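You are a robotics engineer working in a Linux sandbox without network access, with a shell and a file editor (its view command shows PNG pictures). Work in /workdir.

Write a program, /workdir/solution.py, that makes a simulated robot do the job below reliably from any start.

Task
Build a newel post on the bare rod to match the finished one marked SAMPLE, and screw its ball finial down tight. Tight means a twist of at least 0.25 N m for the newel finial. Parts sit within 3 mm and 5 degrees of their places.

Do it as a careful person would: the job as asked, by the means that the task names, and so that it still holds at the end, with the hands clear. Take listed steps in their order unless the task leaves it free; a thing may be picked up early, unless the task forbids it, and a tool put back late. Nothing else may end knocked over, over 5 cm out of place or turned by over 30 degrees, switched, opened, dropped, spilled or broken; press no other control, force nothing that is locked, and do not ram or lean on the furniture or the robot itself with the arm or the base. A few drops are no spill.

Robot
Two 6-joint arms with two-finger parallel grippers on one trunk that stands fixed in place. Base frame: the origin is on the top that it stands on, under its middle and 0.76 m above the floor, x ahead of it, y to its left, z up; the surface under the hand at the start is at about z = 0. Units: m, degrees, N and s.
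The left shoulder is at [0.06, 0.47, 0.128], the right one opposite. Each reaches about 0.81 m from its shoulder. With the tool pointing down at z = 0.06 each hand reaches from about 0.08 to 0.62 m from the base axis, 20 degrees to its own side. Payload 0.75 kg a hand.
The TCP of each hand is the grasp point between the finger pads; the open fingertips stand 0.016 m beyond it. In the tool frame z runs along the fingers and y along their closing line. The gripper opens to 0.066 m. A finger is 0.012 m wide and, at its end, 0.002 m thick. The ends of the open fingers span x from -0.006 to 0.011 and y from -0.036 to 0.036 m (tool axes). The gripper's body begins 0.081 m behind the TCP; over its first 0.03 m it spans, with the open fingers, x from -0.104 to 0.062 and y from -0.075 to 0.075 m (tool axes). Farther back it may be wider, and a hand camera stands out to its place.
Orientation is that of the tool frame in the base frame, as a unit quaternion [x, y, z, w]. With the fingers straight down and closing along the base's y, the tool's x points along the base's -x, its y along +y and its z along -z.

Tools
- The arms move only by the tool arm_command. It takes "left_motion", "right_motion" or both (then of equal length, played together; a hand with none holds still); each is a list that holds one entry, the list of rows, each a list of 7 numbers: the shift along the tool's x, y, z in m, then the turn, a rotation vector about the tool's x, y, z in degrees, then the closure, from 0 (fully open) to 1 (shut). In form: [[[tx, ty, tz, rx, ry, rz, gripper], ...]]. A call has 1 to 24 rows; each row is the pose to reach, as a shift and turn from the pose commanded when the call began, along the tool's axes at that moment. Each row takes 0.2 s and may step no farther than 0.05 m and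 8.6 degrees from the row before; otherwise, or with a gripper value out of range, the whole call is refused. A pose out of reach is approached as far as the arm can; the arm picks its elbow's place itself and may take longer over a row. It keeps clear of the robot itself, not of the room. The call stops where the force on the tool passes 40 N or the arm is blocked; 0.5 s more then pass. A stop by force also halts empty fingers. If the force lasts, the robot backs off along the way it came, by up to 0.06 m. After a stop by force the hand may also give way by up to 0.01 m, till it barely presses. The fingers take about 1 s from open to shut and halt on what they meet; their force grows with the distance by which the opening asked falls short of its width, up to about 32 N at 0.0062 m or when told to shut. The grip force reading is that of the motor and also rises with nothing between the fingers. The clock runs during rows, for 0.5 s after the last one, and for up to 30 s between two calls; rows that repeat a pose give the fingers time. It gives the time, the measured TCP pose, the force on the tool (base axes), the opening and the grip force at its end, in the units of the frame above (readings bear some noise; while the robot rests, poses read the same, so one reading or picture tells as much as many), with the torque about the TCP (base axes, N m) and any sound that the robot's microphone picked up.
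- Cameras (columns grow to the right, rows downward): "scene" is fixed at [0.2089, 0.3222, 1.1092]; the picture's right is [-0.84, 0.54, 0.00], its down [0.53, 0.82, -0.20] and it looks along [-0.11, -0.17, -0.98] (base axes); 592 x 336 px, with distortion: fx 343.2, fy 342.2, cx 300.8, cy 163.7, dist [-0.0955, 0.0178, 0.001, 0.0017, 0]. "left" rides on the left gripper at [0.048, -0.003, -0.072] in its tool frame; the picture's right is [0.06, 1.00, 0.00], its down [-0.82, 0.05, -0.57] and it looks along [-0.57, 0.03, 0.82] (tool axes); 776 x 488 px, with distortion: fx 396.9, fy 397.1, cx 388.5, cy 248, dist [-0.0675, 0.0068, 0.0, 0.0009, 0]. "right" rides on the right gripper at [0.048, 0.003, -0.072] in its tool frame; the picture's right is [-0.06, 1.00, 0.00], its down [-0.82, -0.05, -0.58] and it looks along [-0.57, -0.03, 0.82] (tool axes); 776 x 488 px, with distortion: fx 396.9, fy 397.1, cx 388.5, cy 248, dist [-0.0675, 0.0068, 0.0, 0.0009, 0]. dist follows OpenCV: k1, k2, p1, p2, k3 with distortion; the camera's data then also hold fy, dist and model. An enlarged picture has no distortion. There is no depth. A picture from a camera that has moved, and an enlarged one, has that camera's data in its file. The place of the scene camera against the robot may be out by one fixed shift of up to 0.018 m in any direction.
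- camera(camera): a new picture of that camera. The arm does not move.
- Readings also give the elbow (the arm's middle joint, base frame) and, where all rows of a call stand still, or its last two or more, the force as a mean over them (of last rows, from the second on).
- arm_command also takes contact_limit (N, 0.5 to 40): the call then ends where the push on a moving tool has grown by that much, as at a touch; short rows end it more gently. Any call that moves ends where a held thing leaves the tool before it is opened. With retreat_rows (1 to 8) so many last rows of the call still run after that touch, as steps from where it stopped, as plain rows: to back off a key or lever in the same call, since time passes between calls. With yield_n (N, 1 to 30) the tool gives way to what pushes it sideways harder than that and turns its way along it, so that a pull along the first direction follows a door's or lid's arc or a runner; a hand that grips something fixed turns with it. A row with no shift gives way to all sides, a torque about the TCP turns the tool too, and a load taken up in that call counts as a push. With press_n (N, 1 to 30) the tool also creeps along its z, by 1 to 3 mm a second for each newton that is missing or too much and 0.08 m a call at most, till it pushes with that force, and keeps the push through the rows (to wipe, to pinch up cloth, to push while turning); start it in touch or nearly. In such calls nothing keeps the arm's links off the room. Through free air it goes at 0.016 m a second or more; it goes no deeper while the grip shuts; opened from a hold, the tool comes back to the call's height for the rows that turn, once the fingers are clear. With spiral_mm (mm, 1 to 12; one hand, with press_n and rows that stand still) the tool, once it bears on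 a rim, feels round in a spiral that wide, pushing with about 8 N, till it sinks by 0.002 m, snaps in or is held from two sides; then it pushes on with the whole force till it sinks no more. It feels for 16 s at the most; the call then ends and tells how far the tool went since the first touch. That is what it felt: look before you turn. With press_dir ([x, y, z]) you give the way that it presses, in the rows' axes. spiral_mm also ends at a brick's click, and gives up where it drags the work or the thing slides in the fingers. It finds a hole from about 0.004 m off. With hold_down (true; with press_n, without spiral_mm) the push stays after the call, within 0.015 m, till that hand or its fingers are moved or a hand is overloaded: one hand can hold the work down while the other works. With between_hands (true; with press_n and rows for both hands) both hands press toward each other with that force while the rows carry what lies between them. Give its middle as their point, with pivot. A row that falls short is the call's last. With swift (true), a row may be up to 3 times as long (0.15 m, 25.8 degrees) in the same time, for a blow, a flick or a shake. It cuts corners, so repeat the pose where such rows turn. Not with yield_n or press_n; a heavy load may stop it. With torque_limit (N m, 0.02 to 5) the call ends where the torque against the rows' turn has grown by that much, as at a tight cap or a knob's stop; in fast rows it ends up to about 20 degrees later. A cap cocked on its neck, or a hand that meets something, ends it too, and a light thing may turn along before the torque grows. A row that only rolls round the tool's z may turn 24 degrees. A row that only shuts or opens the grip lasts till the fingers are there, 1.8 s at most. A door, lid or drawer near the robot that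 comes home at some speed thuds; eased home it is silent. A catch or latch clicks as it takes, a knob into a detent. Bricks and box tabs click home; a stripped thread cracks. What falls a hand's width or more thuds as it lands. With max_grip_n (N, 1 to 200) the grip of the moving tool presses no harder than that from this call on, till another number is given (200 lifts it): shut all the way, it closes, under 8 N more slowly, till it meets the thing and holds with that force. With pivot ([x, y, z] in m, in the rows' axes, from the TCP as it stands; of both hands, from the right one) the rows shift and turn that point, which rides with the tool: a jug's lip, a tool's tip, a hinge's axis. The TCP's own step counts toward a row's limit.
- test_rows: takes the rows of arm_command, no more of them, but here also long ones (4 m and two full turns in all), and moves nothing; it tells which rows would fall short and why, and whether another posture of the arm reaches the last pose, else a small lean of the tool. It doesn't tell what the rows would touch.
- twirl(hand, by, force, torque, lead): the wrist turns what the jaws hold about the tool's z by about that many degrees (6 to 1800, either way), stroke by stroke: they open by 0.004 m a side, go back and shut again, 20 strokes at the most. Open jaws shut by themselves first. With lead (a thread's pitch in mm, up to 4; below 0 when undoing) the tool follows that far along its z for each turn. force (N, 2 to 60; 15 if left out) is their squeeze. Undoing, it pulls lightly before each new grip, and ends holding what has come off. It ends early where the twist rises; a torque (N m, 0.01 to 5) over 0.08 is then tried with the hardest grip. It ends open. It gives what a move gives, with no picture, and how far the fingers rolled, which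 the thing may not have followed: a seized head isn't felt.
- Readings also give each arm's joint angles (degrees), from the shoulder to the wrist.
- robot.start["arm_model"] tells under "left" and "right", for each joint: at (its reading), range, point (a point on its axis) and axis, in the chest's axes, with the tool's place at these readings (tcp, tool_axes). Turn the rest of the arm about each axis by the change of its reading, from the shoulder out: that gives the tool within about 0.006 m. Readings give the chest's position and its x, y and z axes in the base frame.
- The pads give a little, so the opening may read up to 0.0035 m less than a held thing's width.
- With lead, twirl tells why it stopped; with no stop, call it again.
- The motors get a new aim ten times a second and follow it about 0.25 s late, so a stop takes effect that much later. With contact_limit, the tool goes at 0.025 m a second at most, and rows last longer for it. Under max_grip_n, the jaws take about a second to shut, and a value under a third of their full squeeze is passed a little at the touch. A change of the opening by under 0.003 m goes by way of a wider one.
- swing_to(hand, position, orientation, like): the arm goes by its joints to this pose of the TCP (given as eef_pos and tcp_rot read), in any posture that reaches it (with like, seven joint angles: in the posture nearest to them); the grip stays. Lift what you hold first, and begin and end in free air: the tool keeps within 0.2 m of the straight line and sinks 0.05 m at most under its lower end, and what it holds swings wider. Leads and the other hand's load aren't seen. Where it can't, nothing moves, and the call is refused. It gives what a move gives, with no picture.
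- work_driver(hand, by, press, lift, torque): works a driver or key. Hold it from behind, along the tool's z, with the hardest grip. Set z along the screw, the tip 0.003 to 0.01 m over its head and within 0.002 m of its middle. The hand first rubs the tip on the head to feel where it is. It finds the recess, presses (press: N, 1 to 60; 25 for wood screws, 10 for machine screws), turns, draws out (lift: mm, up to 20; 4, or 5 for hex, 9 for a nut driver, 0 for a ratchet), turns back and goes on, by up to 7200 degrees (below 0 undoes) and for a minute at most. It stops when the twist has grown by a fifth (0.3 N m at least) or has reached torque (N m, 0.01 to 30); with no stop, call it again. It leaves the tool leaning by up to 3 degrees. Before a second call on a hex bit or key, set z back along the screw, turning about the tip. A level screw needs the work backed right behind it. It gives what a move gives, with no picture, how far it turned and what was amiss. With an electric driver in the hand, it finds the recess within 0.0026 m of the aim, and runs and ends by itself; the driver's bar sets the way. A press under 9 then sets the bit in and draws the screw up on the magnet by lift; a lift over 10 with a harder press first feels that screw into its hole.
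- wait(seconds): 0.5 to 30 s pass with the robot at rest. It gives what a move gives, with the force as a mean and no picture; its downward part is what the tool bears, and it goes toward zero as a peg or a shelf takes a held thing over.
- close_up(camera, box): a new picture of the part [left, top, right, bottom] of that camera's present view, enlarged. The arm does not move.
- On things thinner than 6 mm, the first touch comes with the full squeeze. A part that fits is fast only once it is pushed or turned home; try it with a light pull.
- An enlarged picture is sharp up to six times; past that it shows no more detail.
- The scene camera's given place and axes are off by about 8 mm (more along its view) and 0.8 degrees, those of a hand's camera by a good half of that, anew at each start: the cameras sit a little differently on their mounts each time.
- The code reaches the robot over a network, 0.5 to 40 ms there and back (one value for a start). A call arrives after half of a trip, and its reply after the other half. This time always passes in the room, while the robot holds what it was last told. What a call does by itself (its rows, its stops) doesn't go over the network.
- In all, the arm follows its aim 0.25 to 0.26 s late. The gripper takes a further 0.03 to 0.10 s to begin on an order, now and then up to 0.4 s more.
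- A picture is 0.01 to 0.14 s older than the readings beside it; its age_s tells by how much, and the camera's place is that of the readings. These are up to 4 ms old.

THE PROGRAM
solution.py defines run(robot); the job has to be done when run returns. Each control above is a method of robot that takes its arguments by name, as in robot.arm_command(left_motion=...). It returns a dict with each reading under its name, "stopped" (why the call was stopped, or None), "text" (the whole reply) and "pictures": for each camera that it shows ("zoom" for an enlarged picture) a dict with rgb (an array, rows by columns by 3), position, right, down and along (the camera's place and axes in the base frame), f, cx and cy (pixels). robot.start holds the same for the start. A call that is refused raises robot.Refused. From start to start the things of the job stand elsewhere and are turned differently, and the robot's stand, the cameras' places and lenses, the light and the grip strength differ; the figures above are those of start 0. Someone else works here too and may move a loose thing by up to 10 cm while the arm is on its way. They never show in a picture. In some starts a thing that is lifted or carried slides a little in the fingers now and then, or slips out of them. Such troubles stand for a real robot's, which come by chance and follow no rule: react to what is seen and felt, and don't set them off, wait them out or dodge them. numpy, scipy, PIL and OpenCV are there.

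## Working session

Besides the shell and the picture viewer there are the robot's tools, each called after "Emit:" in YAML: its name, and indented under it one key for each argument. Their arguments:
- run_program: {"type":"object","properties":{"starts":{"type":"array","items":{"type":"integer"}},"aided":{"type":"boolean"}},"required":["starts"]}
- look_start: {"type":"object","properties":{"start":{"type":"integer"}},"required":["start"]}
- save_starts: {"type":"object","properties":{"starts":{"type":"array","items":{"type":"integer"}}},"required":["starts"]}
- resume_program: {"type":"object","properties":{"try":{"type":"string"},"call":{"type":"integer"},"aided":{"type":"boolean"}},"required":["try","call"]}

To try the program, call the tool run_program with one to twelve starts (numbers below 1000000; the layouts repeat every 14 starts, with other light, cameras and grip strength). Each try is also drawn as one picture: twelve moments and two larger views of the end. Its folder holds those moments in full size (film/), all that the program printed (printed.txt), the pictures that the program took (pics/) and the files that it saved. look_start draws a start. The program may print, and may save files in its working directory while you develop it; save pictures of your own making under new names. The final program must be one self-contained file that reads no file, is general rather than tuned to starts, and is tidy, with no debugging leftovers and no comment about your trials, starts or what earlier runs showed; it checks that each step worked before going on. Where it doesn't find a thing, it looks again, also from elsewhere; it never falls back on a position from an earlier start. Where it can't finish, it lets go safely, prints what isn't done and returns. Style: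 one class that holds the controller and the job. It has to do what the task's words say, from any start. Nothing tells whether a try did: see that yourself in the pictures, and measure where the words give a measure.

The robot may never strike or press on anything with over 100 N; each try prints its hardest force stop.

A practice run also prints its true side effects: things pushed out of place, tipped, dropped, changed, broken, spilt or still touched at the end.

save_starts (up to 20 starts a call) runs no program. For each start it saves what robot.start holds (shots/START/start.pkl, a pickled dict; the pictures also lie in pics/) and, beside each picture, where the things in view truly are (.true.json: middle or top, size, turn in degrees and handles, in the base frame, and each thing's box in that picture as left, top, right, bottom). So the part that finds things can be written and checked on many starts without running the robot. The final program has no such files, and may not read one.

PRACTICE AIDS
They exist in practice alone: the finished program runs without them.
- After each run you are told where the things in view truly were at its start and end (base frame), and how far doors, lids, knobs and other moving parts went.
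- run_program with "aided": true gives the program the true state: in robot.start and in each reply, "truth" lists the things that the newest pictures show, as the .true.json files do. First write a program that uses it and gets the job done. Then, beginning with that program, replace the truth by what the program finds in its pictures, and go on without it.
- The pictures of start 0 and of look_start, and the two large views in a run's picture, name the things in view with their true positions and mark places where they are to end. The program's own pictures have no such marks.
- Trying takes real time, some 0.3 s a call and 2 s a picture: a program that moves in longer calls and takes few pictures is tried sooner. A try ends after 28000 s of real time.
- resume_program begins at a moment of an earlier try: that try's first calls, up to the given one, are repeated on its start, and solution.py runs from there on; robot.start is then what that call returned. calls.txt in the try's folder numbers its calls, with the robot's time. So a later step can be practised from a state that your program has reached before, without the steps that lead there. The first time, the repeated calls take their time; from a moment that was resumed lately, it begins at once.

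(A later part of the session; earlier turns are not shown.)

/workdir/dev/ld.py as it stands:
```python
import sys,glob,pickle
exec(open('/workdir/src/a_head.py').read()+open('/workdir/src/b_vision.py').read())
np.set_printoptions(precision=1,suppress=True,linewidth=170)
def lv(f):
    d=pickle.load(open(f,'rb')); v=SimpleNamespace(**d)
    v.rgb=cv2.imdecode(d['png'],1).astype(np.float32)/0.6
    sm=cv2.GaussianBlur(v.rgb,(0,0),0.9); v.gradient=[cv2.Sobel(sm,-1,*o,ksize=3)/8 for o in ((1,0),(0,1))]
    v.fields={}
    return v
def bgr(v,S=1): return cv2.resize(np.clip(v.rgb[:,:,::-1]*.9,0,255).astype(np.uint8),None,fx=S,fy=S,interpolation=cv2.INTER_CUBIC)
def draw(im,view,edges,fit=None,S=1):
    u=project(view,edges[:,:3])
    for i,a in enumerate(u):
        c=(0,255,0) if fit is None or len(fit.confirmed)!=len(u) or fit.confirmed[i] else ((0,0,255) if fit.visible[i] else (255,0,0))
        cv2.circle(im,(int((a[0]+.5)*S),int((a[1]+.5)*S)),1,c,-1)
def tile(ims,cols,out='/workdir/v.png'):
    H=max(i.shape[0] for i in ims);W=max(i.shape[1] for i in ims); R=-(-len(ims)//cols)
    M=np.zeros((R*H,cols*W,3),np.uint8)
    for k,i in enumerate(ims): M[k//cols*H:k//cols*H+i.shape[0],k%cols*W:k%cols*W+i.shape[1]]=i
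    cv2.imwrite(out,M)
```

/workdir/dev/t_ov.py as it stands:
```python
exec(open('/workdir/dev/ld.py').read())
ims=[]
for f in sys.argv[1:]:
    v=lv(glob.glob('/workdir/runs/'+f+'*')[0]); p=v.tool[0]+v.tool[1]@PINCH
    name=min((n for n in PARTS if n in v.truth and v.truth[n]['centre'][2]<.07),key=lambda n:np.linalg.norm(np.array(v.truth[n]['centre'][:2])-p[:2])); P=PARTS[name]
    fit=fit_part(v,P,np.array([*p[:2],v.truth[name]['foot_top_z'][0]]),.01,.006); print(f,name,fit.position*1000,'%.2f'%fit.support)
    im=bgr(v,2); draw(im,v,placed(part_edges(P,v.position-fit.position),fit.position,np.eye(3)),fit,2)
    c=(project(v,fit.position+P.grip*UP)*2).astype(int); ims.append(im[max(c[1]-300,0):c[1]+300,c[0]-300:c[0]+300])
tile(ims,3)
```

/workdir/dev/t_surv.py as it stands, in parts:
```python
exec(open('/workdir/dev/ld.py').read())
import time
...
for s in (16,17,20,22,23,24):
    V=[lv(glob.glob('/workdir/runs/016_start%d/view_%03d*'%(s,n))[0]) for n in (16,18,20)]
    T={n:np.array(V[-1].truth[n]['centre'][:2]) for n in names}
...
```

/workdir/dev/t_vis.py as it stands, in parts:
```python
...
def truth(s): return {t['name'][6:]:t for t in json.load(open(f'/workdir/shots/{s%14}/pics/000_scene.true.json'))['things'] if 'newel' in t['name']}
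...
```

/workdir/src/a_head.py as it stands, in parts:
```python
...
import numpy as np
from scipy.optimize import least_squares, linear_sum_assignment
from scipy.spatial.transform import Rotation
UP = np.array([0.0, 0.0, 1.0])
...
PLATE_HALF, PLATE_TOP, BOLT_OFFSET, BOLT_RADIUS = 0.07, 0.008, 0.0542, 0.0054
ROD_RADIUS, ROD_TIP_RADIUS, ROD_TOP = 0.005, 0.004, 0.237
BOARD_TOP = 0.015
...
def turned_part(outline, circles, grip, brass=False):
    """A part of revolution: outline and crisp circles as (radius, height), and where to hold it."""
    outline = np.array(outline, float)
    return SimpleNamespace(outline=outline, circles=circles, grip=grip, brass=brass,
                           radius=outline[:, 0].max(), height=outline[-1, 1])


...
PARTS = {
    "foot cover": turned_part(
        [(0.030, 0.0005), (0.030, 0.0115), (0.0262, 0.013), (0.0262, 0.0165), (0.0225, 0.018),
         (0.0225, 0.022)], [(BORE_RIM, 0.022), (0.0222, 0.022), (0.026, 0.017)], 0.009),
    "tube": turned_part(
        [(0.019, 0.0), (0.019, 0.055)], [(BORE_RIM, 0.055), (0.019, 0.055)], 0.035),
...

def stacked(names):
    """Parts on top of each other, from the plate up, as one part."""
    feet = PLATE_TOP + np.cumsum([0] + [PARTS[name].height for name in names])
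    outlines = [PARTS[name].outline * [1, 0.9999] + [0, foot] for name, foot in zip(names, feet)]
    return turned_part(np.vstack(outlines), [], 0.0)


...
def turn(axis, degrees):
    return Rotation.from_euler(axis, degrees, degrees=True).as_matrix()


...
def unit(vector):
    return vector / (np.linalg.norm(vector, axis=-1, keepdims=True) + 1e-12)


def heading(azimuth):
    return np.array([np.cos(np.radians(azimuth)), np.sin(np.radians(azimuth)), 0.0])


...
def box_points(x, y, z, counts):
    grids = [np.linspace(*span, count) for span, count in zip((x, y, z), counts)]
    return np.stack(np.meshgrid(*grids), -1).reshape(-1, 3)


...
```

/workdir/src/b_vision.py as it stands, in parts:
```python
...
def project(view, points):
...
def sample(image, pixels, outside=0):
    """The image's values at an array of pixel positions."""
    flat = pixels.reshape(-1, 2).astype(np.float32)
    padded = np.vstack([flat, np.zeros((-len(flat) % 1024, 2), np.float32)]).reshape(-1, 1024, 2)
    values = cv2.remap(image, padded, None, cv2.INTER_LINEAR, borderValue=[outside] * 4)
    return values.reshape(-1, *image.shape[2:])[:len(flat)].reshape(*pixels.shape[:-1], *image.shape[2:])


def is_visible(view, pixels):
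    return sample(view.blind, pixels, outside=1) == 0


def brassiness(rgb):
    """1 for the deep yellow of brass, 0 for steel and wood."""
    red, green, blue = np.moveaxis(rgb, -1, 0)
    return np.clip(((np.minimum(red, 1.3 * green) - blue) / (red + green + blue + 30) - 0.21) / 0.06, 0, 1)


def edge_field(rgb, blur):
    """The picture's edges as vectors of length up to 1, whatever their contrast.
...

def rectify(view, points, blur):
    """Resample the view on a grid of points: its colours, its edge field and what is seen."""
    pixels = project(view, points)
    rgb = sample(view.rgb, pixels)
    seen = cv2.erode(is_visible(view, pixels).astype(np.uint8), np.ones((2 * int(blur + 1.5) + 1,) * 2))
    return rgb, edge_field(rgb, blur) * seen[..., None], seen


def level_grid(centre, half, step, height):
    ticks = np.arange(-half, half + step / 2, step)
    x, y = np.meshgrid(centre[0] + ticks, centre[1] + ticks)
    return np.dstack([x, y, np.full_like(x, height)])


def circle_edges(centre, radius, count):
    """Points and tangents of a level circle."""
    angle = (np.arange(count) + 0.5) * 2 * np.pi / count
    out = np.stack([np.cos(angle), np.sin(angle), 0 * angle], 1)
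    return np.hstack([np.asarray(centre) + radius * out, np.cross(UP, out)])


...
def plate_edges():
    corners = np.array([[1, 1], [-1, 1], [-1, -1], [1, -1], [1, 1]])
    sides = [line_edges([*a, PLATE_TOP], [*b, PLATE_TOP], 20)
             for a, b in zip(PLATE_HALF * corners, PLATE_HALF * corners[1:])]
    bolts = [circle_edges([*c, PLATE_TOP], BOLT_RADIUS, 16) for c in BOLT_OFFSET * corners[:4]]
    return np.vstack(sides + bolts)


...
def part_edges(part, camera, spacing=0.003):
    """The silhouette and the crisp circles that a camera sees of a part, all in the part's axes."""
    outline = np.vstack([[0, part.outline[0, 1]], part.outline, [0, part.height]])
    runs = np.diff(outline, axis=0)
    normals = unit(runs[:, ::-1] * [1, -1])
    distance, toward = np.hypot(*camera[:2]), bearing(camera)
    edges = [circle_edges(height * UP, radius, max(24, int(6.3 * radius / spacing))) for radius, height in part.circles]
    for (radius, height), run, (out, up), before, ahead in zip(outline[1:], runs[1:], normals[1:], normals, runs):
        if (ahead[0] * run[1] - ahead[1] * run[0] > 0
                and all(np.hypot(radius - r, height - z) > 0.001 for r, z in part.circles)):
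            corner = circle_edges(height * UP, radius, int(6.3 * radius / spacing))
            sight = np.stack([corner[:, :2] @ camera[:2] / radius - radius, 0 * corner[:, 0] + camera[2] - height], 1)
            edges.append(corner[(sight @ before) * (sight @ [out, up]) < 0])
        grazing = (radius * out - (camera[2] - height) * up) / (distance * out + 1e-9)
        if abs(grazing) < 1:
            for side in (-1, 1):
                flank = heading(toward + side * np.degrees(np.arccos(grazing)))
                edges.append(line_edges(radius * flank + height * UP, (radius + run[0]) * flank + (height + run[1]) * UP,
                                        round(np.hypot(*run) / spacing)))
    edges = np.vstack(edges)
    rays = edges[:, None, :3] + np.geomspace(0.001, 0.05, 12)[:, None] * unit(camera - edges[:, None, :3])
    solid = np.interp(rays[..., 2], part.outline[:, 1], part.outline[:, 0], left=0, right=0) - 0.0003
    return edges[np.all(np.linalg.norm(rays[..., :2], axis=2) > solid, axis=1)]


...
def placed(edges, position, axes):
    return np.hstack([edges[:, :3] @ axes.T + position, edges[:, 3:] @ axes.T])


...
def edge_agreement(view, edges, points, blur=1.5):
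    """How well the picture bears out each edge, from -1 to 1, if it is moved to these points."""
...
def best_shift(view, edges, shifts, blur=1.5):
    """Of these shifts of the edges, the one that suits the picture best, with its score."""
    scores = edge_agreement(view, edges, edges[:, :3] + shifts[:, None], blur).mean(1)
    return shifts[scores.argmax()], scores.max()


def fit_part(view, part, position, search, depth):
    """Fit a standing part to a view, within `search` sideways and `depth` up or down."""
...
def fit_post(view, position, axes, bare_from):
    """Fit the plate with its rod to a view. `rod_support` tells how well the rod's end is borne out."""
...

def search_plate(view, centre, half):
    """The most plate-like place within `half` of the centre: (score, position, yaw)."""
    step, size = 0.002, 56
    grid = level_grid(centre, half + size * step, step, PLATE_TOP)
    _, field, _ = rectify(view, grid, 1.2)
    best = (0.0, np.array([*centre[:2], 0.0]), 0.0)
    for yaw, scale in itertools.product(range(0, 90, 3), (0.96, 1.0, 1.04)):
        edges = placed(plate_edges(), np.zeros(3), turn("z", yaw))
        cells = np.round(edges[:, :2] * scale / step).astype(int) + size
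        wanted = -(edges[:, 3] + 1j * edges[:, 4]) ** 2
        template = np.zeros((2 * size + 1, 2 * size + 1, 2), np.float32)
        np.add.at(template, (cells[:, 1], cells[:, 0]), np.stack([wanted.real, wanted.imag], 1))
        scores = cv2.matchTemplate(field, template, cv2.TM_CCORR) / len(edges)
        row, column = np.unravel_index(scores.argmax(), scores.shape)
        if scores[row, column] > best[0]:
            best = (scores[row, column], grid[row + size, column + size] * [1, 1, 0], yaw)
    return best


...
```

```bash
cd /workdir && cat > dev/t_surv2.py <<'E'
exec(open('/workdir/dev/ld.py').read())
import time
names=list(PARTS)
def quality(v,P,fit):
    e=placed(part_edges(P,v.position-fit.position,.002),fit.position,fit.axes)
    a=edge_agreement(v,e,e[:,:3],1.0); vis=is_visible(v,project(v,e[:,:3]))
    return a.sum()/max(vis.sum(),.6*len(a))
np.set_printoptions(precision=0)
for s in (17,22,23):
  for k in (16,18):
    v=lv(glob.glob('/workdir/runs/016_start%d/view_%03d*'%(s,k))[0]); t=time.time()
    M=np.zeros((7,7)); Q=M.copy()
    for i,n in enumerate(names):
        p=fit_part(v,PARTS[n],np.array([*v.truth[n]['centre'][:2],BOARD_TOP]),.02,.002).position; p[2]=BOARD_TOP
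        mid=p+PARTS[n].height*UP
        for j,m in enumerate(names):
            g=v.position+(mid-v.position)*(BOARD_TOP+PARTS[m].height-v.position[2])/(mid[2]-v.position[2])-PARTS[m].height*UP
            f=fit_part(v,PARTS[m],g,.006,.003); M[i,j]=f.support; Q[i,j]=quality(v,PARTS[m],f)
    print(s,k,'%.1fs'%(time.time()-t))
    for i,n in enumerate(names): print('%-11s'%n,(M[i]*100).astype(int),(Q[i]*100).astype(int))
E
python3 dev/t_surv2.py
```

```text
17 16 8.5s
foot cover  [70 64 81 60 69 64 81] [47 40 49 42 46 37 54]
tube        [ 31 100  63  61  45  58  50] [16 77 36 37 20 41 27]
collar      [55 58 65 54 53 69 60] [34 33 45 28 39 40 42]
urn         [51 72 65 95 61 41 58] [33 50 45 76 41 30 38]
bead        [48 46 40 41 96 33 50] [26 28 23 26 68 25 36]
neck ring   [41 60 60 57 55 76 41] [20 39 44 33 29 48 33]
finial      [46 38 44 53 64 45 80] [29 23 26 27 39 27 48]
17 18 8.2s
foot cover  [77 67 88 62 58 69 90] [48 46 50 40 39 41 58]
tube        [38 81 62 64 63 42 63] [17 53 37 40 39 30 36]
collar      [62 53 73 50 51 67 80] [42 30 52 28 32 46 59]
urn         [45 94 52 97 59 54 60] [27 70 29 70 30 38 40]
bead        [ 49  48  53  42 100  43  50] [27 31 29 26 72 31 33]
neck ring   [35 48 49 42 41 59 39] [15 31 28 24 19 43 25]
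finial      [46 44 56 46 47 31 94] [25 23 29 20 21 19 56]
22 16 8.5s
foot cover  [62 50 63 55 56 41 73] [41 26 38 42 37 27 48]
tube        [32 93 62 61 44 60 41] [16 69 42 35 19 38 26]
collar      [53 62 58 43 63 65 65] [35 42 39 26 42 38 50]
urn         [49 66 71 92 50 44 59] [27 39 40 64 36 27 35]
bead        [49 48 48 46 97 35 48] [28 29 26 25 67 23 35]
neck ring   [38 58 62 50 35 70 49] [17 35 41 27 28 45 38]
finial      [41 34 35 38 32 38 79] [26 19 24 22 20 20 46]
22 18 8.6s
foot cover  [65 44 63 59 87 52 85] [43 30 39 28 60 30 61]
tube        [39 82 65 59 50 44 54] [20 55 37 39 31 30 30]
collar      [66 46 72 43 51 69 77] [43 29 50 27 34 44 56]
urn         [ 46 100  55  91  43  54  62] [29 75 36 65 19 40 42]
bead        [ 50  51  52  50 100  42  53] [29 29 30 29 69 30 31]
neck ring   [31 40 45 46 35 53 43] [15 25 27 24 16 36 20]
finial      [36 45 41 26 55 40 78] [12 14 14  8 20 14 28]
23 16 10.9s
foot cover  [61 52 65 57 65 56 80] [40 31 45 39 49 35 49]
tube        [32 84 61 61 45 56 51] [17 57 39 35 22 39 30]
collar      [53 58 62 38 60 68 77] [36 36 38 24 45 39 52]
urn         [43 68 69 86 56 41 53] [28 44 42 62 38 27 27]
bead        [42 43 36 44 98 35 48] [25 27 23 28 61 23 36]
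neck ring   [41 54 61 49 44 68 48] [21 37 41 32 32 43 38]
finial      [39 34 28 39 45 41 64] [21 20 17 22 26 26 40]
23 18 11.5s
foot cover  [69 59 79 63 39 65 84] [38 33 42 38 34 35 52]
tube        [40 78 64 66 45 49 61] [20 52 38 38 22 30 34]
collar      [48 49 65 43 47 66 70] [32 28 47 28 33 46 60]
urn         [47 96 58 97 57 54 57] [29 69 37 63 32 36 39]
bead        [ 48  42  48  42 100  45  46] [28 25 29 27 66 30 34]
neck ring   [32 41 40 46 35 47 38] [17 27 27 26 18 34 17]
finial      [44 43 53 34 40 41 79] [21 23 26 14 19 20 46]
```

```bash
cd /workdir && python3 - <<'E'
b=open('/workdir/src/b_vision.py').read()
b=b.replace("edges = [circle_edges(height * UP, radius, max(24, int(6.3 * radius / spacing))) for radius, height in part.circles]",
"edges = [circle_edges(height * UP, radius, int(0.16 / spacing)) for radius, height in part.circles]")
open('/workdir/src/b_vision.py','w').write(b)
E
python3 dev/t_pick.py '01[3457]*'; python3 dev/t_ov.py 014_start1/view_011 015_start1/view_013 015_start1/view_015 013_start0/view_181 013_start1/view_183 013_start1/view_185 013_start1/view_189 013_start1/view_087 013_start1/view_017
```

```text
foot cover  n 25 spread>1: 7  sup mean 0.75 min 0.56  dz -0.9 sd 3.7
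tube        n 20 spread>1: 0  sup mean 0.85 min 0.63  dz -2.8 sd 2.3
collar      n 15 spread>1: 0  sup mean 0.88 min 0.79  dz -3.1 sd 2.5
urn         n 15 spread>1: 0  sup mean 0.82 min 0.69  dz -1.2 sd 1.1
bead        n 15 spread>1: 4  sup mean 0.83 min 0.68  dz -0.4 sd 1.4
neck ring   n 15 spread>1: 4  sup mean 0.77 min 0.72  dz -1.7 sd 1.9
finial      n 25 spread>1: 2  sup mean 0.87 min 0.78  dz 1.9 sd 1.4
013_start0/view_149 bead 3.7 0.76; 013_start1/view_011 foot cover 3.9 0.79; 013_start1/view_015 foot cover 13.3 0.56; 013_start1/view_181 neck ring 4.4 0.81; 013_start1/view_185 neck ring 1.8 0.73; 014_start1/view_011 foot cover 2.3 0.82; 015_start1/view_015 foot cover 10.7 0.67;
014_start1/view_011 foot cover [ 96.5 124.1  12.9] 0.85
015_start1/view_013 foot cover [ 94.1 128.7  13.4] 0.90
015_start1/view_015 foot cover [ 93.6 130.2  18.5] 0.82
013_start0/view_181 neck ring [ 13.8 167.5   8.9] 0.29
013_start1/view_183 neck ring [ 14.2 164.   12.8] 0.76
013_start1/view_185 neck ring [ 14.3 165.5  14.5] 0.74
013_start1/view_189 neck ring [ 13.9 165.4  13.2] 0.81
013_start1/view_087 collar [ 28.5 282.5  11.2] 0.89
013_start1/view_017 foot cover [ 91.  125.3  15. ] 0.66
```

View /workdir/v.png

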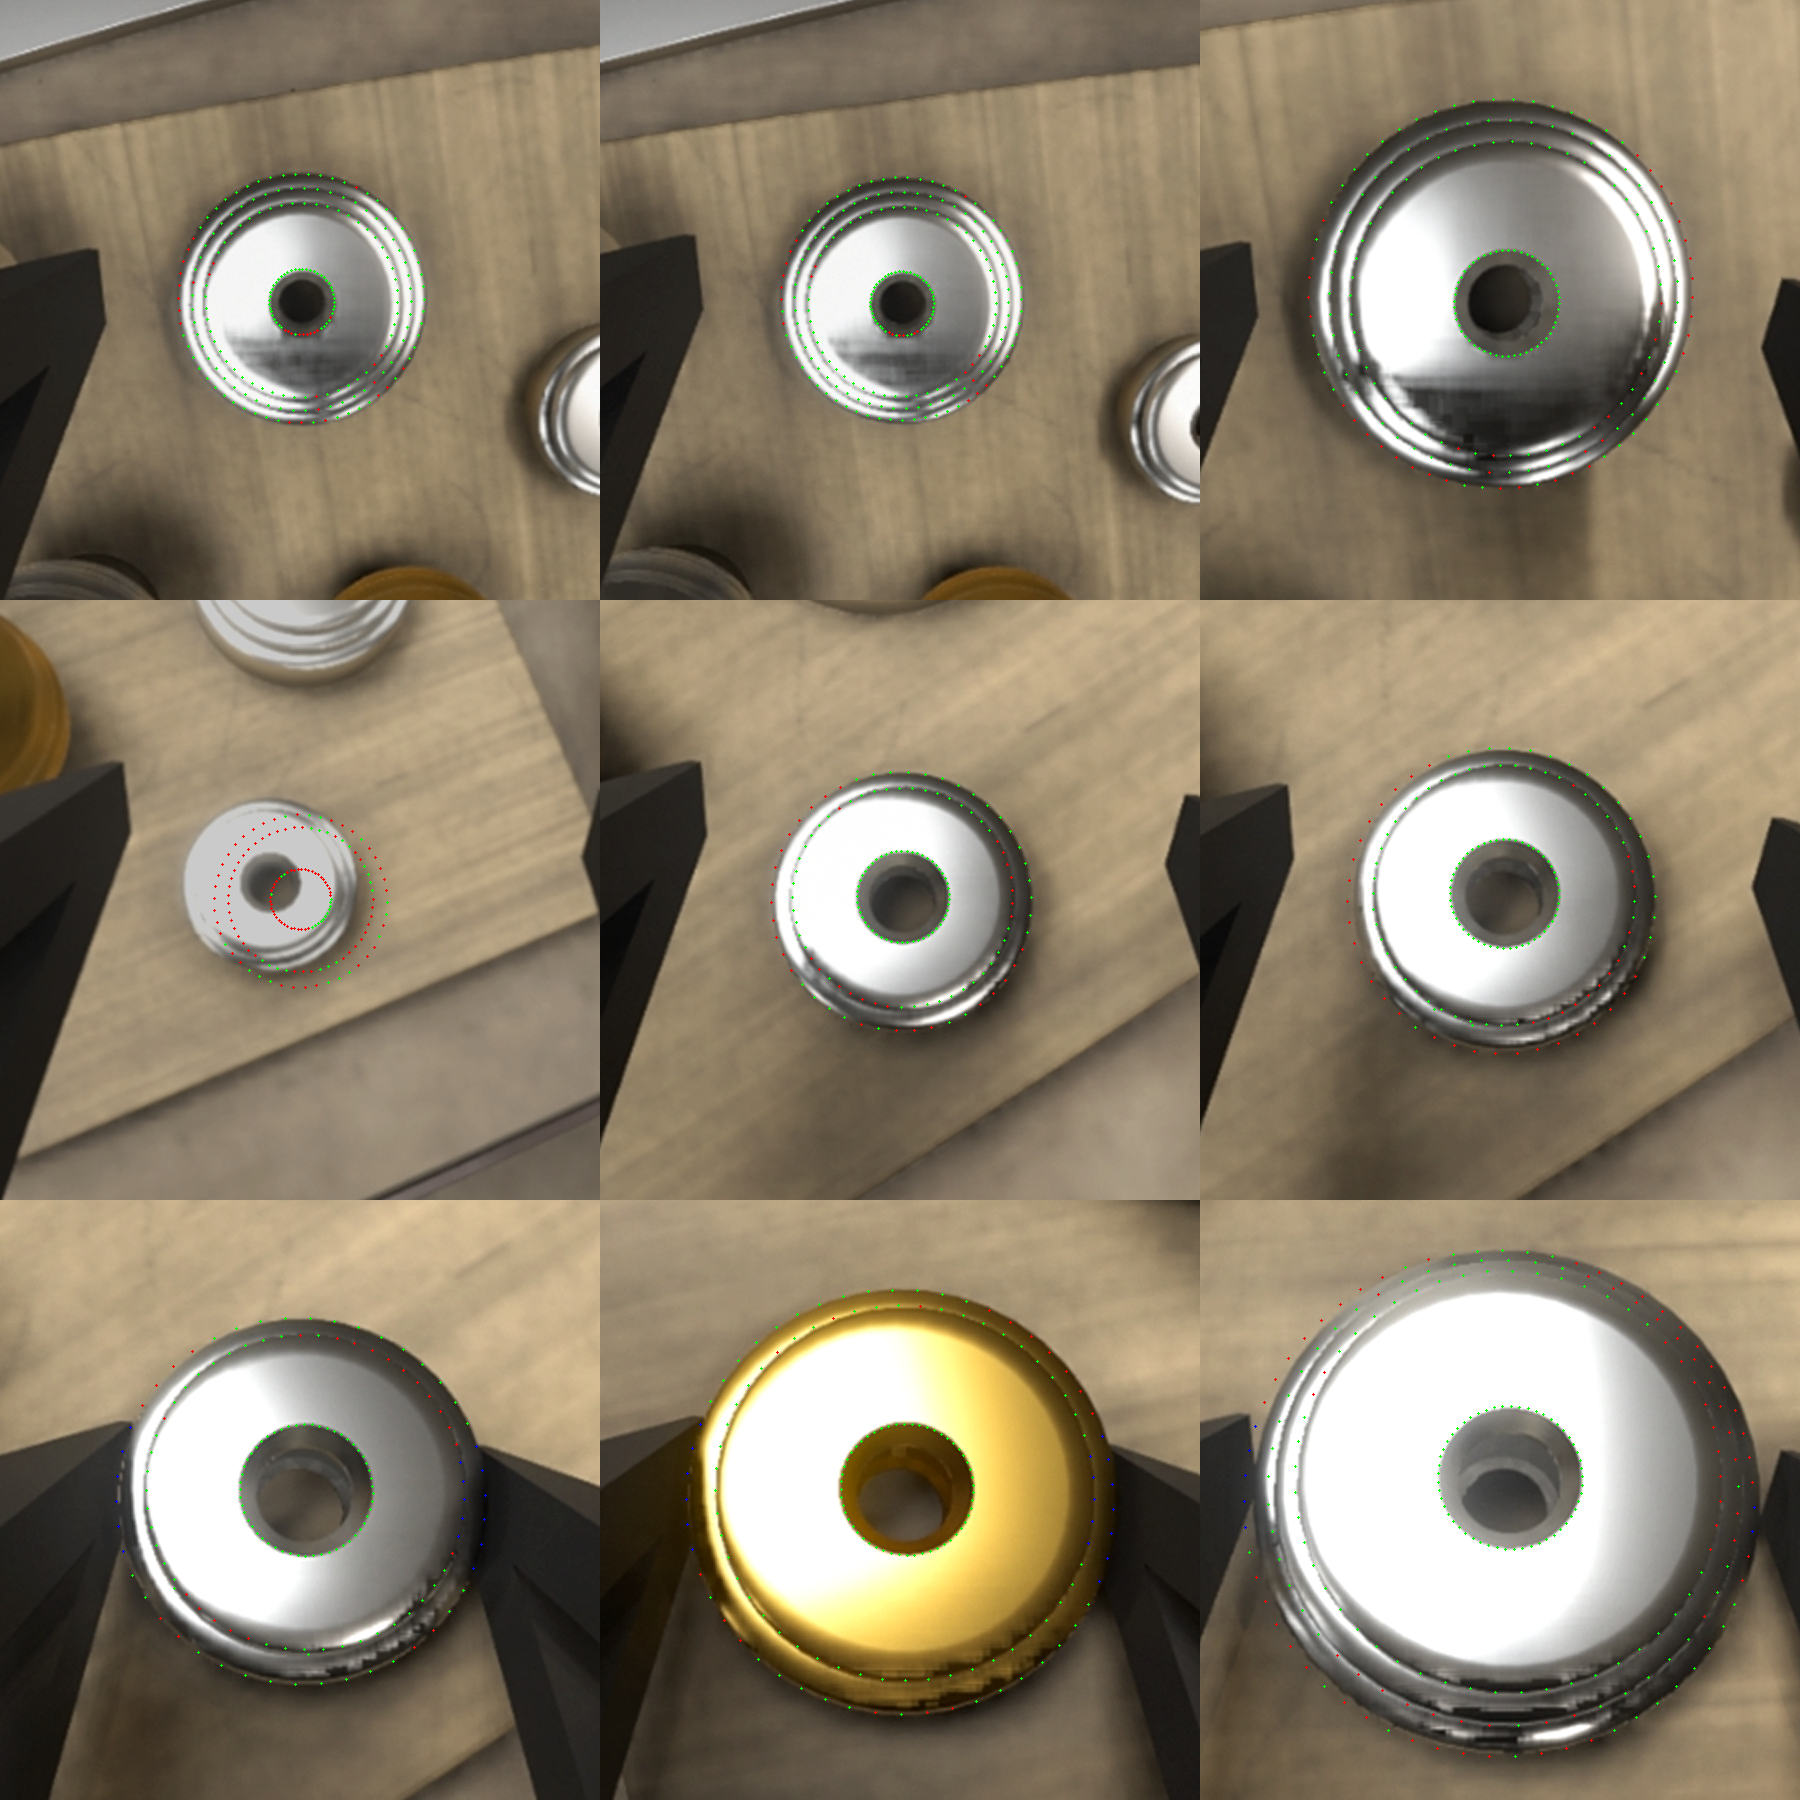

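```bash
cd /workdir && cp -r src /tmp/src_old && python3 - <<'E'
b=open('/workdir/src/b_vision.py').read()
b=b[:b.index('def search_plate(')]
b+='''def peaks(scores, count, spacing):
    """The indices of the highest places of a map, at least `spacing` cells apart."""
    tops = scores >= cv2.dilate(scores, np.ones((2 * spacing + 1,) * 2))
    return sorted(zip(*np.nonzero(tops)), key=lambda cell: -scores[cell])[:count]


def search_plates(view, centre, half):
    """The two most plate-like places within `half` of the centre, as (position, yaw)."""
    step, size = 0.002, 56
    grid = level_grid(centre, half + size * step, step, PLATE_TOP)
    pixels = project(view, grid)
    seen = cv2.erode(is_visible(view, pixels).astype(np.uint8), np.ones((5, 5)))
    field = edge_field(sample(view.rgb, pixels), 1.2) * seen[..., None]
    poses, maps = list(itertools.product(range(0, 90, 3), (0.96, 1.0, 1.04))), []
    for yaw, scale in poses:
        edges = placed(plate_edges(), np.zeros(3), turn("z", yaw))
        cells = np.round(edges[:, :2] * scale / step).astype(int) + size
        wanted = -(edges[:, 3] + 1j * edges[:, 4]) ** 2
        template = np.zeros((2 * size + 1, 2 * size + 1, 2), np.float32)
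        np.add.at(template, (cells[:, 1], cells[:, 0]), np.stack([wanted.real, wanted.imag], 1))
        maps.append(cv2.matchTemplate(field, template, cv2.TM_CCORR))
    best = np.argmax(maps, axis=0)
    return [(grid[row + size, column + size] * [1, 1, 0], poses[best[row, column]][0])
            for row, column in peaks(np.max(maps, axis=0), 2, 30)]


def find_post(view, centre, half, stack):
    """The fit of the plate whose rod carries just this stack, or None if the view doesn't show it."""
    for position, yaw in search_plates(view, centre, half):
        fit = fit_post(view, position, turn("z", yaw), min(top_of(stack), ROD_TOP - 0.005))
        if fit.support > 0.55 and fit.rod_support > 0.6:
            return fit
    return None


def find_label(view, centre, half):
    """The middle of the sample's red label, if it lies within `half` of the centre."""
    step = 0.002
    grid = level_grid(centre, half, step, PLATE_TOP)
    red, green, blue = np.moveaxis(sample(view.rgb, project(view, grid)), -1, 0)
    mask = ((red > 2.2 * np.maximum(green, blue)) & (red > 70)).astype(np.uint8)
    count, labels = cv2.connectedComponents(cv2.morphologyEx(mask, cv2.MORPH_CLOSE, np.ones((7, 7))))
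    blobs = [grid[labels == label] for label in range(1, count)]
    blobs = [blob for blob in blobs if 0.0004 < len(blob) * step**2 < 0.0025]
    return max(blobs, key=len).mean(0) * [1, 1, 0] if blobs else None


def evidence_for(view, part, position):
    """The length of the part's edges that the view bears out, less what it belies; nothing for a wrong colour."""
    spacing = 0.002
    edges = placed(part_edges(part, view.position - position, spacing), position, np.eye(3))
    edges = edges[is_visible(view, project(view, edges[:, :3]))]
    return colour_match(view, part, position) * spacing * (edge_agreement(view, edges, edges[:, :3], 1.0) - 0.2).sum()


def colour_match(view, part, position):
    """From 1 where the part's body shows the colour of its metal to 0 where it shows the other's."""
    sight = unit(view.position - position)
    across = unit(np.cross(sight, heading(30)))
    ring = circle_edges(np.zeros(3), 0.7 * part.radius, 40)[:, :2] @ [across, np.cross(sight, across)]
    brass = brassiness(sample(view.rgb, project(view, position + part.grip * UP + ring))).mean()
    return np.clip(brass / 0.3 if part.brass else (0.6 - brass) / 0.3, 0, 1)


def find_parts(view, names, centre, half, taken):
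    """Where the named parts stand within `half` of the centre, apart from the places taken."""
    grid = level_grid(centre, half, 0.002, BOARD_TOP)
    claims, found = [], {}
    for name in names:
        part = PARTS[name]
        rings = np.vstack([circle_edges(height * UP, radius, 20)
                           for radius, height in part.circles[:2] + [(part.radius, part.grip)]])
        scores = edge_agreement(view, placed(rings, centre, np.eye(3)), grid[:, :, None] + rings[:, :3]).mean(2)
        for cell in peaks(scores.astype(np.float32), 9, 12):
            place = fit_part(view, part, grid[cell] - 0.005 * UP, 0.004, 0.01).position
            claims.append((evidence_for(view, part, place), name, place))
    for evidence, name, place in sorted(claims, key=lambda claim: -claim[0]):
        free = all(np.linalg.norm((place - other)[:2]) > 0.038 for other in [*taken, *found.values()])
        if free and name not in found and evidence > 0.015:
            found[name] = place
    find_parts.claims = claims
    return found
'''
i=b.index('def rectify('); j=b.index('def level_grid(')
b=b[:i]+b[j:]
open('/workdir/src/b_vision.py','w').write(b)
a=open('/workdir/src/a_head.py').read()
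a=a.replace('''def stacked(names):
    """Parts on top of each other, from the plate up, as one part."""
    feet = PLATE_TOP + np.cumsum([0] + [PARTS[name].height for name in names])
    outlines = [PARTS[name].outline * [1, 0.9999] + [0, foot] for name, foot in zip(names, feet)]
    return turned_part(np.vstack(outlines), [], 0.0)
''','''def top_of(stack):
    """The height that these parts come to on the plate."""
    return PLATE_TOP + sum(PARTS[name].height for name in stack)


def stacked(stack):
    """Parts on top of each other, from the plate up, as one part."""
    outlines = [PARTS[name].outline * [1, 0.9999] + [0, top_of(stack[:i])] for i, name in enumerate(stack)]
    return turned_part(np.vstack(outlines), [], 0.0)
''').replace(', linear_sum_assignment','')
open('/workdir/src/a_head.py','w').write(a)
E
cat > dev/t_surv.py <<'E'
exec(open('/workdir/dev/ld.py').read())
import time
from multiprocessing import Pool
cv2.setNumThreads(1)
names=list(PARTS)
def one(f):
    v=lv(f); T={n:np.array(v.truth[n]['centre'][:2]) for n in names}; t=time.time()
    F=find_parts(v,names,np.array([.11,.2,0]),.2,[]); out=[]
    for n in names:
        good=[c for c in find_parts.claims if c[1]==n and np.linalg.norm(c[2][:2]-T[n])<.03]
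        junk=[c[0] for c in find_parts.claims if c[1]==n and min(np.linalg.norm(c[2][:2]-p) for p in T.values())>.04]
        ok='-' if n not in F else ('' if np.linalg.norm(F[n][:2]-T[n])<.03 else 'WRONG')
        out.append('%s%s %3.0f/%2.0f z%2.0f'%(n[:4],ok,1000*max([c[0] for c in good],default=-.099),1000*max(junk,default=0),1000*F[n][2] if n in F else -9))
    return f[14:-8]+' '+' | '.join(out)+' %.0fs'%(time.time()-t)
if __name__=='__main__':
    for r in Pool(2).map(one,[f for p in sys.argv[1:] for f in sorted(glob.glob('/workdir/runs/'+p))]): print(r)
E
python3 dev/t_surv.py '016*/view_016*' '016*/view_018*' '016*/view_020*'
```

```text
016_start16/view_016 foot 210/-31 z 2 | tube 241/-20 z 4 | coll 113/-0 z-1 | urn 296/-24 z16 | bead 163/-0 z19 | neck 172/ 5 z10 | fini  68/ 9 z20 15s
016_start17/view_016 foot 235/-79 z 1 | tube 260/-10 z 4 | coll 152/-0 z-2 | urn 263/-13 z 8 | bead 161/-0 z18 | neck 143/ 3 z-0 | fini  45/ 8 z10 14s
016_start20/view_016 foot 148/-48 z 1 | tube 224/-10 z 3 | coll 154/-0 z-2 | urn 241/-13 z12 | bead 159/-0 z17 | neck 153/ 0 z 0 | fini  54/ 2 z19 13s
016_start22/view_016 foot 137/-58 z-0 | tube 237/-42 z 2 | coll  86/-0 z-2 | urn 182/-36 z14 | bead 166/-0 z12 | neck 155/-18 z-0 | fini  56/-22 z11 14s
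016_start23/view_016 foot 192/-29 z-0 | tube 205/ 0 z 3 | coll 154/ 0 z-2 | urn 231/-2 z 5 | bead 138/ 0 z16 | neck 132/11 z-1 | fini  45/ 3 z10 14s
016_start24/view_016 foot 147/-48 z 0 | tube 225/-21 z 3 | coll 155/-0 z-2 | urn 294/-14 z12 | bead 165/-0 z18 | neck 160/-24 z 9 | fini  47/-6 z11 14s
016_start16/view_018 foot 205/-45 z 9 | tube 171/-22 z10 | coll 189/-0 z18 | urn 290/-30 z16 | bead 192/-0 z18 | neck 132/ 2 z 8 | fini  64/-15 z20 15s
016_start17/view_018 foot 213/-11 z-3 | tube 182/-36 z 9 | coll 189/-0 z10 | urn 274/-50 z13 | bead 195/-0 z13 | neck 171/-47 z-2 | fini  59/-13 z20 13s
016_start20/view_018 foot 161/-38 z-4 | tubeWRONG 167/-3 z 3 | coll 175/-0 z 9 | urnWRONG 202/-44 z12 | bead 175/ 0 z12 | neck 120/ 1 z-1 | fini  22/-14 z11 15s
016_start22/view_018 footWRONG 111/-12 z-0 | tubeWRONG 200/-43 z 4 | coll- 143/-0 z-9 | urnWRONG 200/-40 z12 | bead 184/-0 z12 | neck 151/-22 z-2 | finiWRONG -99/ 3 z-1 13s
016_start23/view_018 foot 152/-31 z-2 | tube 184/-4 z 8 | coll 154/-0 z 1 | urn 234/-15 z15 | bead 168/-0 z11 | neck 155/-27 z-3 | fini  31/-6 z11 14s
016_start24/view_018 foot 199/-32 z-3 | tubeWRONG 191/-13 z 3 | coll 160/-0 z 1 | urnWRONG 205/-45 z12 | bead 185/-0 z17 | neck 123/-39 z 8 | fini  32/-12 z20 15s
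016_start16/view_020 foot 193/-12 z 1 | tube 186/-11 z12 | coll 198/-0 z 2 | urn 252/-18 z15 | bead 183/ 0 z19 | neck 132/-10 z 0 | fini  67/12 z22 14s
016_start17/view_020 foot 178/-51 z 8 | tube  74/-32 z-2 | coll 195/-0 z 1 | urn 278/-24 z12 | bead 191/ 0 z12 | neck 141/-4 z-1 | fini  63/12 z20 15s
016_start20/view_020 footWRONG 125/ 3 z-2 | tube 158/-33 z11 | coll- 149/ 0 z-9 | urn 243/-18 z12 | bead 165/ 0 z12 | neck 135/-1 z-1 | finiWRONG  53/16 z20 14s
016_start22/view_020 foot 129/118 z 9 | tube 177/-10 z11 | coll 170/ 0 z 1 | urn 231/-15 z19 | bead 170/ 0 z13 | neck 121/21 z-1 | fini  65/-4 z22 14s
016_start23/view_020 foot 174/26 z-2 | tube 166/-4 z 8 | coll 161/ 0 z-0 | urn 231/-17 z11 | bead 149/-0 z12 | neck 109/ 5 z-1 | fini  48/27 z20 15s
016_start24/view_020 footWRONG 159/-41 z-2 | tube 161/-11 z 3 | coll-  78/-0 z-9 | urn 252/-17 z13 | bead 181/ 0 z13 | neck 147/-9 z-0 | finiWRONG  54/14 z11 14s
```

```bash
cd /workdir && python3 - <<'E'
b=open('/workdir/src/b_vision.py').read()
b=b.replace("edges = [circle_edges(height * UP, radius, int(0.16 / spacing)) for radius, height in part.circles]",
"least = 0.015 / np.linalg.norm(camera)\n    edges = [circle_edges(height * UP, radius, int(max(6.3 * radius, least) / spacing)) for radius, height in part.circles]")
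b=b[:b.index('def colour_match(')]
b+='''def colour_match(view, part, position):
    """From 1 where the part's body shows the colour of its metal to 0 where it shows the other's."""
    sight = unit(view.position - position)
    across = unit(np.cross(sight, heading(30)))
    ring = circle_edges(np.zeros(3), part.radius, 40)[:, :2] @ [across, np.cross(sight, across)]
    points = position + part.grip * UP + np.multiply.outer([0.6, 0.75, 0.9], ring)
    brass = brassiness(sample(view.rgb, project(view, points))).mean(1).max()
    return np.clip(brass / 0.4 if part.brass else (0.6 - brass) / 0.3, 0, 1)


def find_parts(view, names, centre, half, taken):
    """Where the named parts stand within `half` of the centre, apart from the places taken."""
    grid = level_grid(centre, half, 0.002, BOARD_TOP)
    spots, claims = list(taken), {}
    for name in names:
        part = PARTS[name]
        rings = np.vstack([circle_edges(height * UP, radius, 20)
                           for radius, height in part.circles[:2] + [(part.radius, part.grip)]])
        scores = edge_agreement(view, placed(rings, centre, np.eye(3)), grid[:, :, None] + rings[:, :3]).mean(2)
        for cell in peaks(scores.astype(np.float32), 10, 12):
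            guess = grid[cell]
            spot = next((i for i, other in enumerate(spots) if np.linalg.norm((guess - other)[:2]) < 0.03), len(spots))
            spots[spot:] = spots[spot:] or [guess]
            claims[name, spot] = max(claims.get((name, spot), (0, None)), locate_part(view, part, guess), key=lambda claim: claim[0])
    table = np.array([[claims.get((name, spot), [0])[0] for spot in range(len(taken), len(spots))] for name in names])
    find_parts.claims = [(e, n, p) for (n, s), (e, p) in claims.items() if p is not None]
    return {names[row]: claims[names[row], len(taken) + column][1]
            for row, column in zip(*linear_sum_assignment(table, maximize=True)) if table[row, column] > 0.015}


def locate_part(view, part, guess):
    """The evidence for a part near the guess, on the board or on the bench, and its place."""
    sight = guess + part.height * UP - view.position
    places = [guess + (floor - guess[2]) * sight / sight[2] for floor in (BOARD_TOP, 0.0)]
    shifts = box_points((-0.004, 0.004), (-0.004, 0.004), (0, 0), (17, 17, 1))
    places = [place + best_shift(view, placed(part_edges(part, view.position - place), place, np.eye(3)), shifts, 1.0)[0] for place in places]
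    return max(((evidence_for(view, part, place), place) for place in places), key=lambda claim: claim[0])
'''
open('/workdir/src/b_vision.py','w').write(b)
a=open('/workdir/src/a_head.py').read()
a=a.replace('import least_squares','import least_squares, linear_sum_assignment')
open('/workdir/src/a_head.py','w').write(a)
E
python3 dev/t_surv.py '016*/view_016*' '016*/view_018*' '016*/view_020*'
```

```text
016_start16/view_016 foot 177/ 0 z-0 | tube 133/ 0 z 0 | coll  74/ 0 z15 | urn 203/ 0 z15 | bead 107/ 0 z15 | neck 106/ 4 z15 | fini  58/27 z15 4s
016_start17/view_016 foot 189/ 0 z-0 | tube 157/ 0 z 0 | coll  81/ 0 z15 | urn 196/ 0 z15 | bead 108/ 0 z15 | neck 100/ 0 z 0 | fini  44/10 z15 4s
016_start20/view_016 foot 123/ 0 z15 | tube 123/ 0 z 0 | coll  84/ 0 z-0 | urn 162/ 0 z15 | bead 104/ 0 z15 | neck  89/ 6 z-0 | fini  49/11 z15 4s
016_start22/view_016 foot 121/ 0 z15 | tube 145/ 0 z 0 | coll  81/ 0 z 0 | urn 117/ 0 z15 | bead 105/ 0 z15 | neck  84/ 0 z 0 | fini  35/ 0 z15 4s
016_start23/view_016 foot 146/ 0 z-0 | tube 114/ 0 z 0 | coll  91/ 0 z 0 | urn 147/ 0 z15 | bead  95/ 0 z15 | neck  78/ 9 z15 | fini  41/ 8 z15 4s
016_start24/view_016 foot 138/ 0 z15 | tube 131/ 0 z-0 | coll  91/ 0 z-0 | urn 189/ 0 z15 | bead 109/ 0 z15 | neck 100/ 0 z-0 | fini  48/ 0 z15 4s
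016_start16/view_018 foot 145/ 0 z-0 | tube  80/ 0 z15 | coll 127/ 0 z15 | urn 186/ 0 z15 | bead 119/ 0 z15 | neck  84/ 0 z 0 | fini  43/ 0 z15 4s
016_start17/view_018 foot 145/ 0 z-0 | tube  87/ 0 z15 | coll 122/ 0 z15 | urn 180/ 0 z15 | bead 116/ 0 z15 | neck  75/ 0 z 0 | fini  45/ 0 z15 4s
016_start20/view_018 foot 101/ 0 z-0 | tube  93/ 0 z15 | coll 115/ 0 z15 | urn 157/ 0 z15 | bead 110/ 0 z15 | neck  62/ 1 z15 | fini  25/ 0 z 0 4s
016_start22/view_018 foot  94/ 7 z-0 | tube  96/ 0 z15 | coll 111/ 0 z15 | urn 155/ 0 z15 | bead 116/ 0 z15 | neck  75/ 0 z 0 | fini- -99/ 6 z-9 4s
016_start23/view_018 foot 103/ 0 z 0 | tube  97/ 0 z 0 | coll 103/ 0 z15 | urn 148/ 2 z15 | bead 103/ 0 z15 | neck  71/ 0 z 0 | finiWRONG  32/33 z 0 4s
016_start24/view_018 foot 138/ 0 z 0 | tube  95/ 0 z15 | coll 121/ 0 z15 | urn 154/ 0 z15 | bead 119/ 0 z15 | neck  74/ 0 z 0 | fini  29/ 0 z15 4s
016_start16/view_020 foot 138/ 0 z 0 | tube 103/ 0 z15 | coll 126/ 0 z 0 | urn 157/ 0 z15 | bead  99/ 0 z15 | neck  79/ 1 z 0 | fini  39/21 z15 4s
016_start17/view_020 foot 166/ 0 z 0 | tube-   4/ 0 z-9 | coll 128/ 0 z 0 | urn 180/ 0 z15 | bead 118/ 0 z15 | neck  93/42 z 0 | fini  27/14 z 0 4s
016_start20/view_020 foot 117/ 0 z 0 | tube  85/ 0 z15 | coll  97/ 0 z 0 | urn 157/ 0 z15 | bead 103/ 0 z15 | neck  85/ 2 z 0 | fini  34/22 z 0 4s
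016_start22/view_020 foot 112/80 z 0 | tube  95/ 0 z15 | coll 109/ 0 z-0 | urn 143/ 0 z15 | bead 105/ 0 z15 | neck  82/44 z-0 | fini  38/ 9 z15 4s
016_start23/view_020 foot 142/68 z 0 | tube  86/ 0 z15 | coll 107/ 0 z 0 | urn 146/ 0 z15 | bead  97/ 0 z15 | neck  68/ 2 z15 | fini  34/33 z15 4s
016_start24/view_020 foot 133/ 0 z 0 | tube  80/ 0 z15 | coll  96/ 0 z 0 | urn 166/ 0 z15 | bead 112/ 0 z15 | neck  89/37 z 0 | fini  40/21 z15 4s
```

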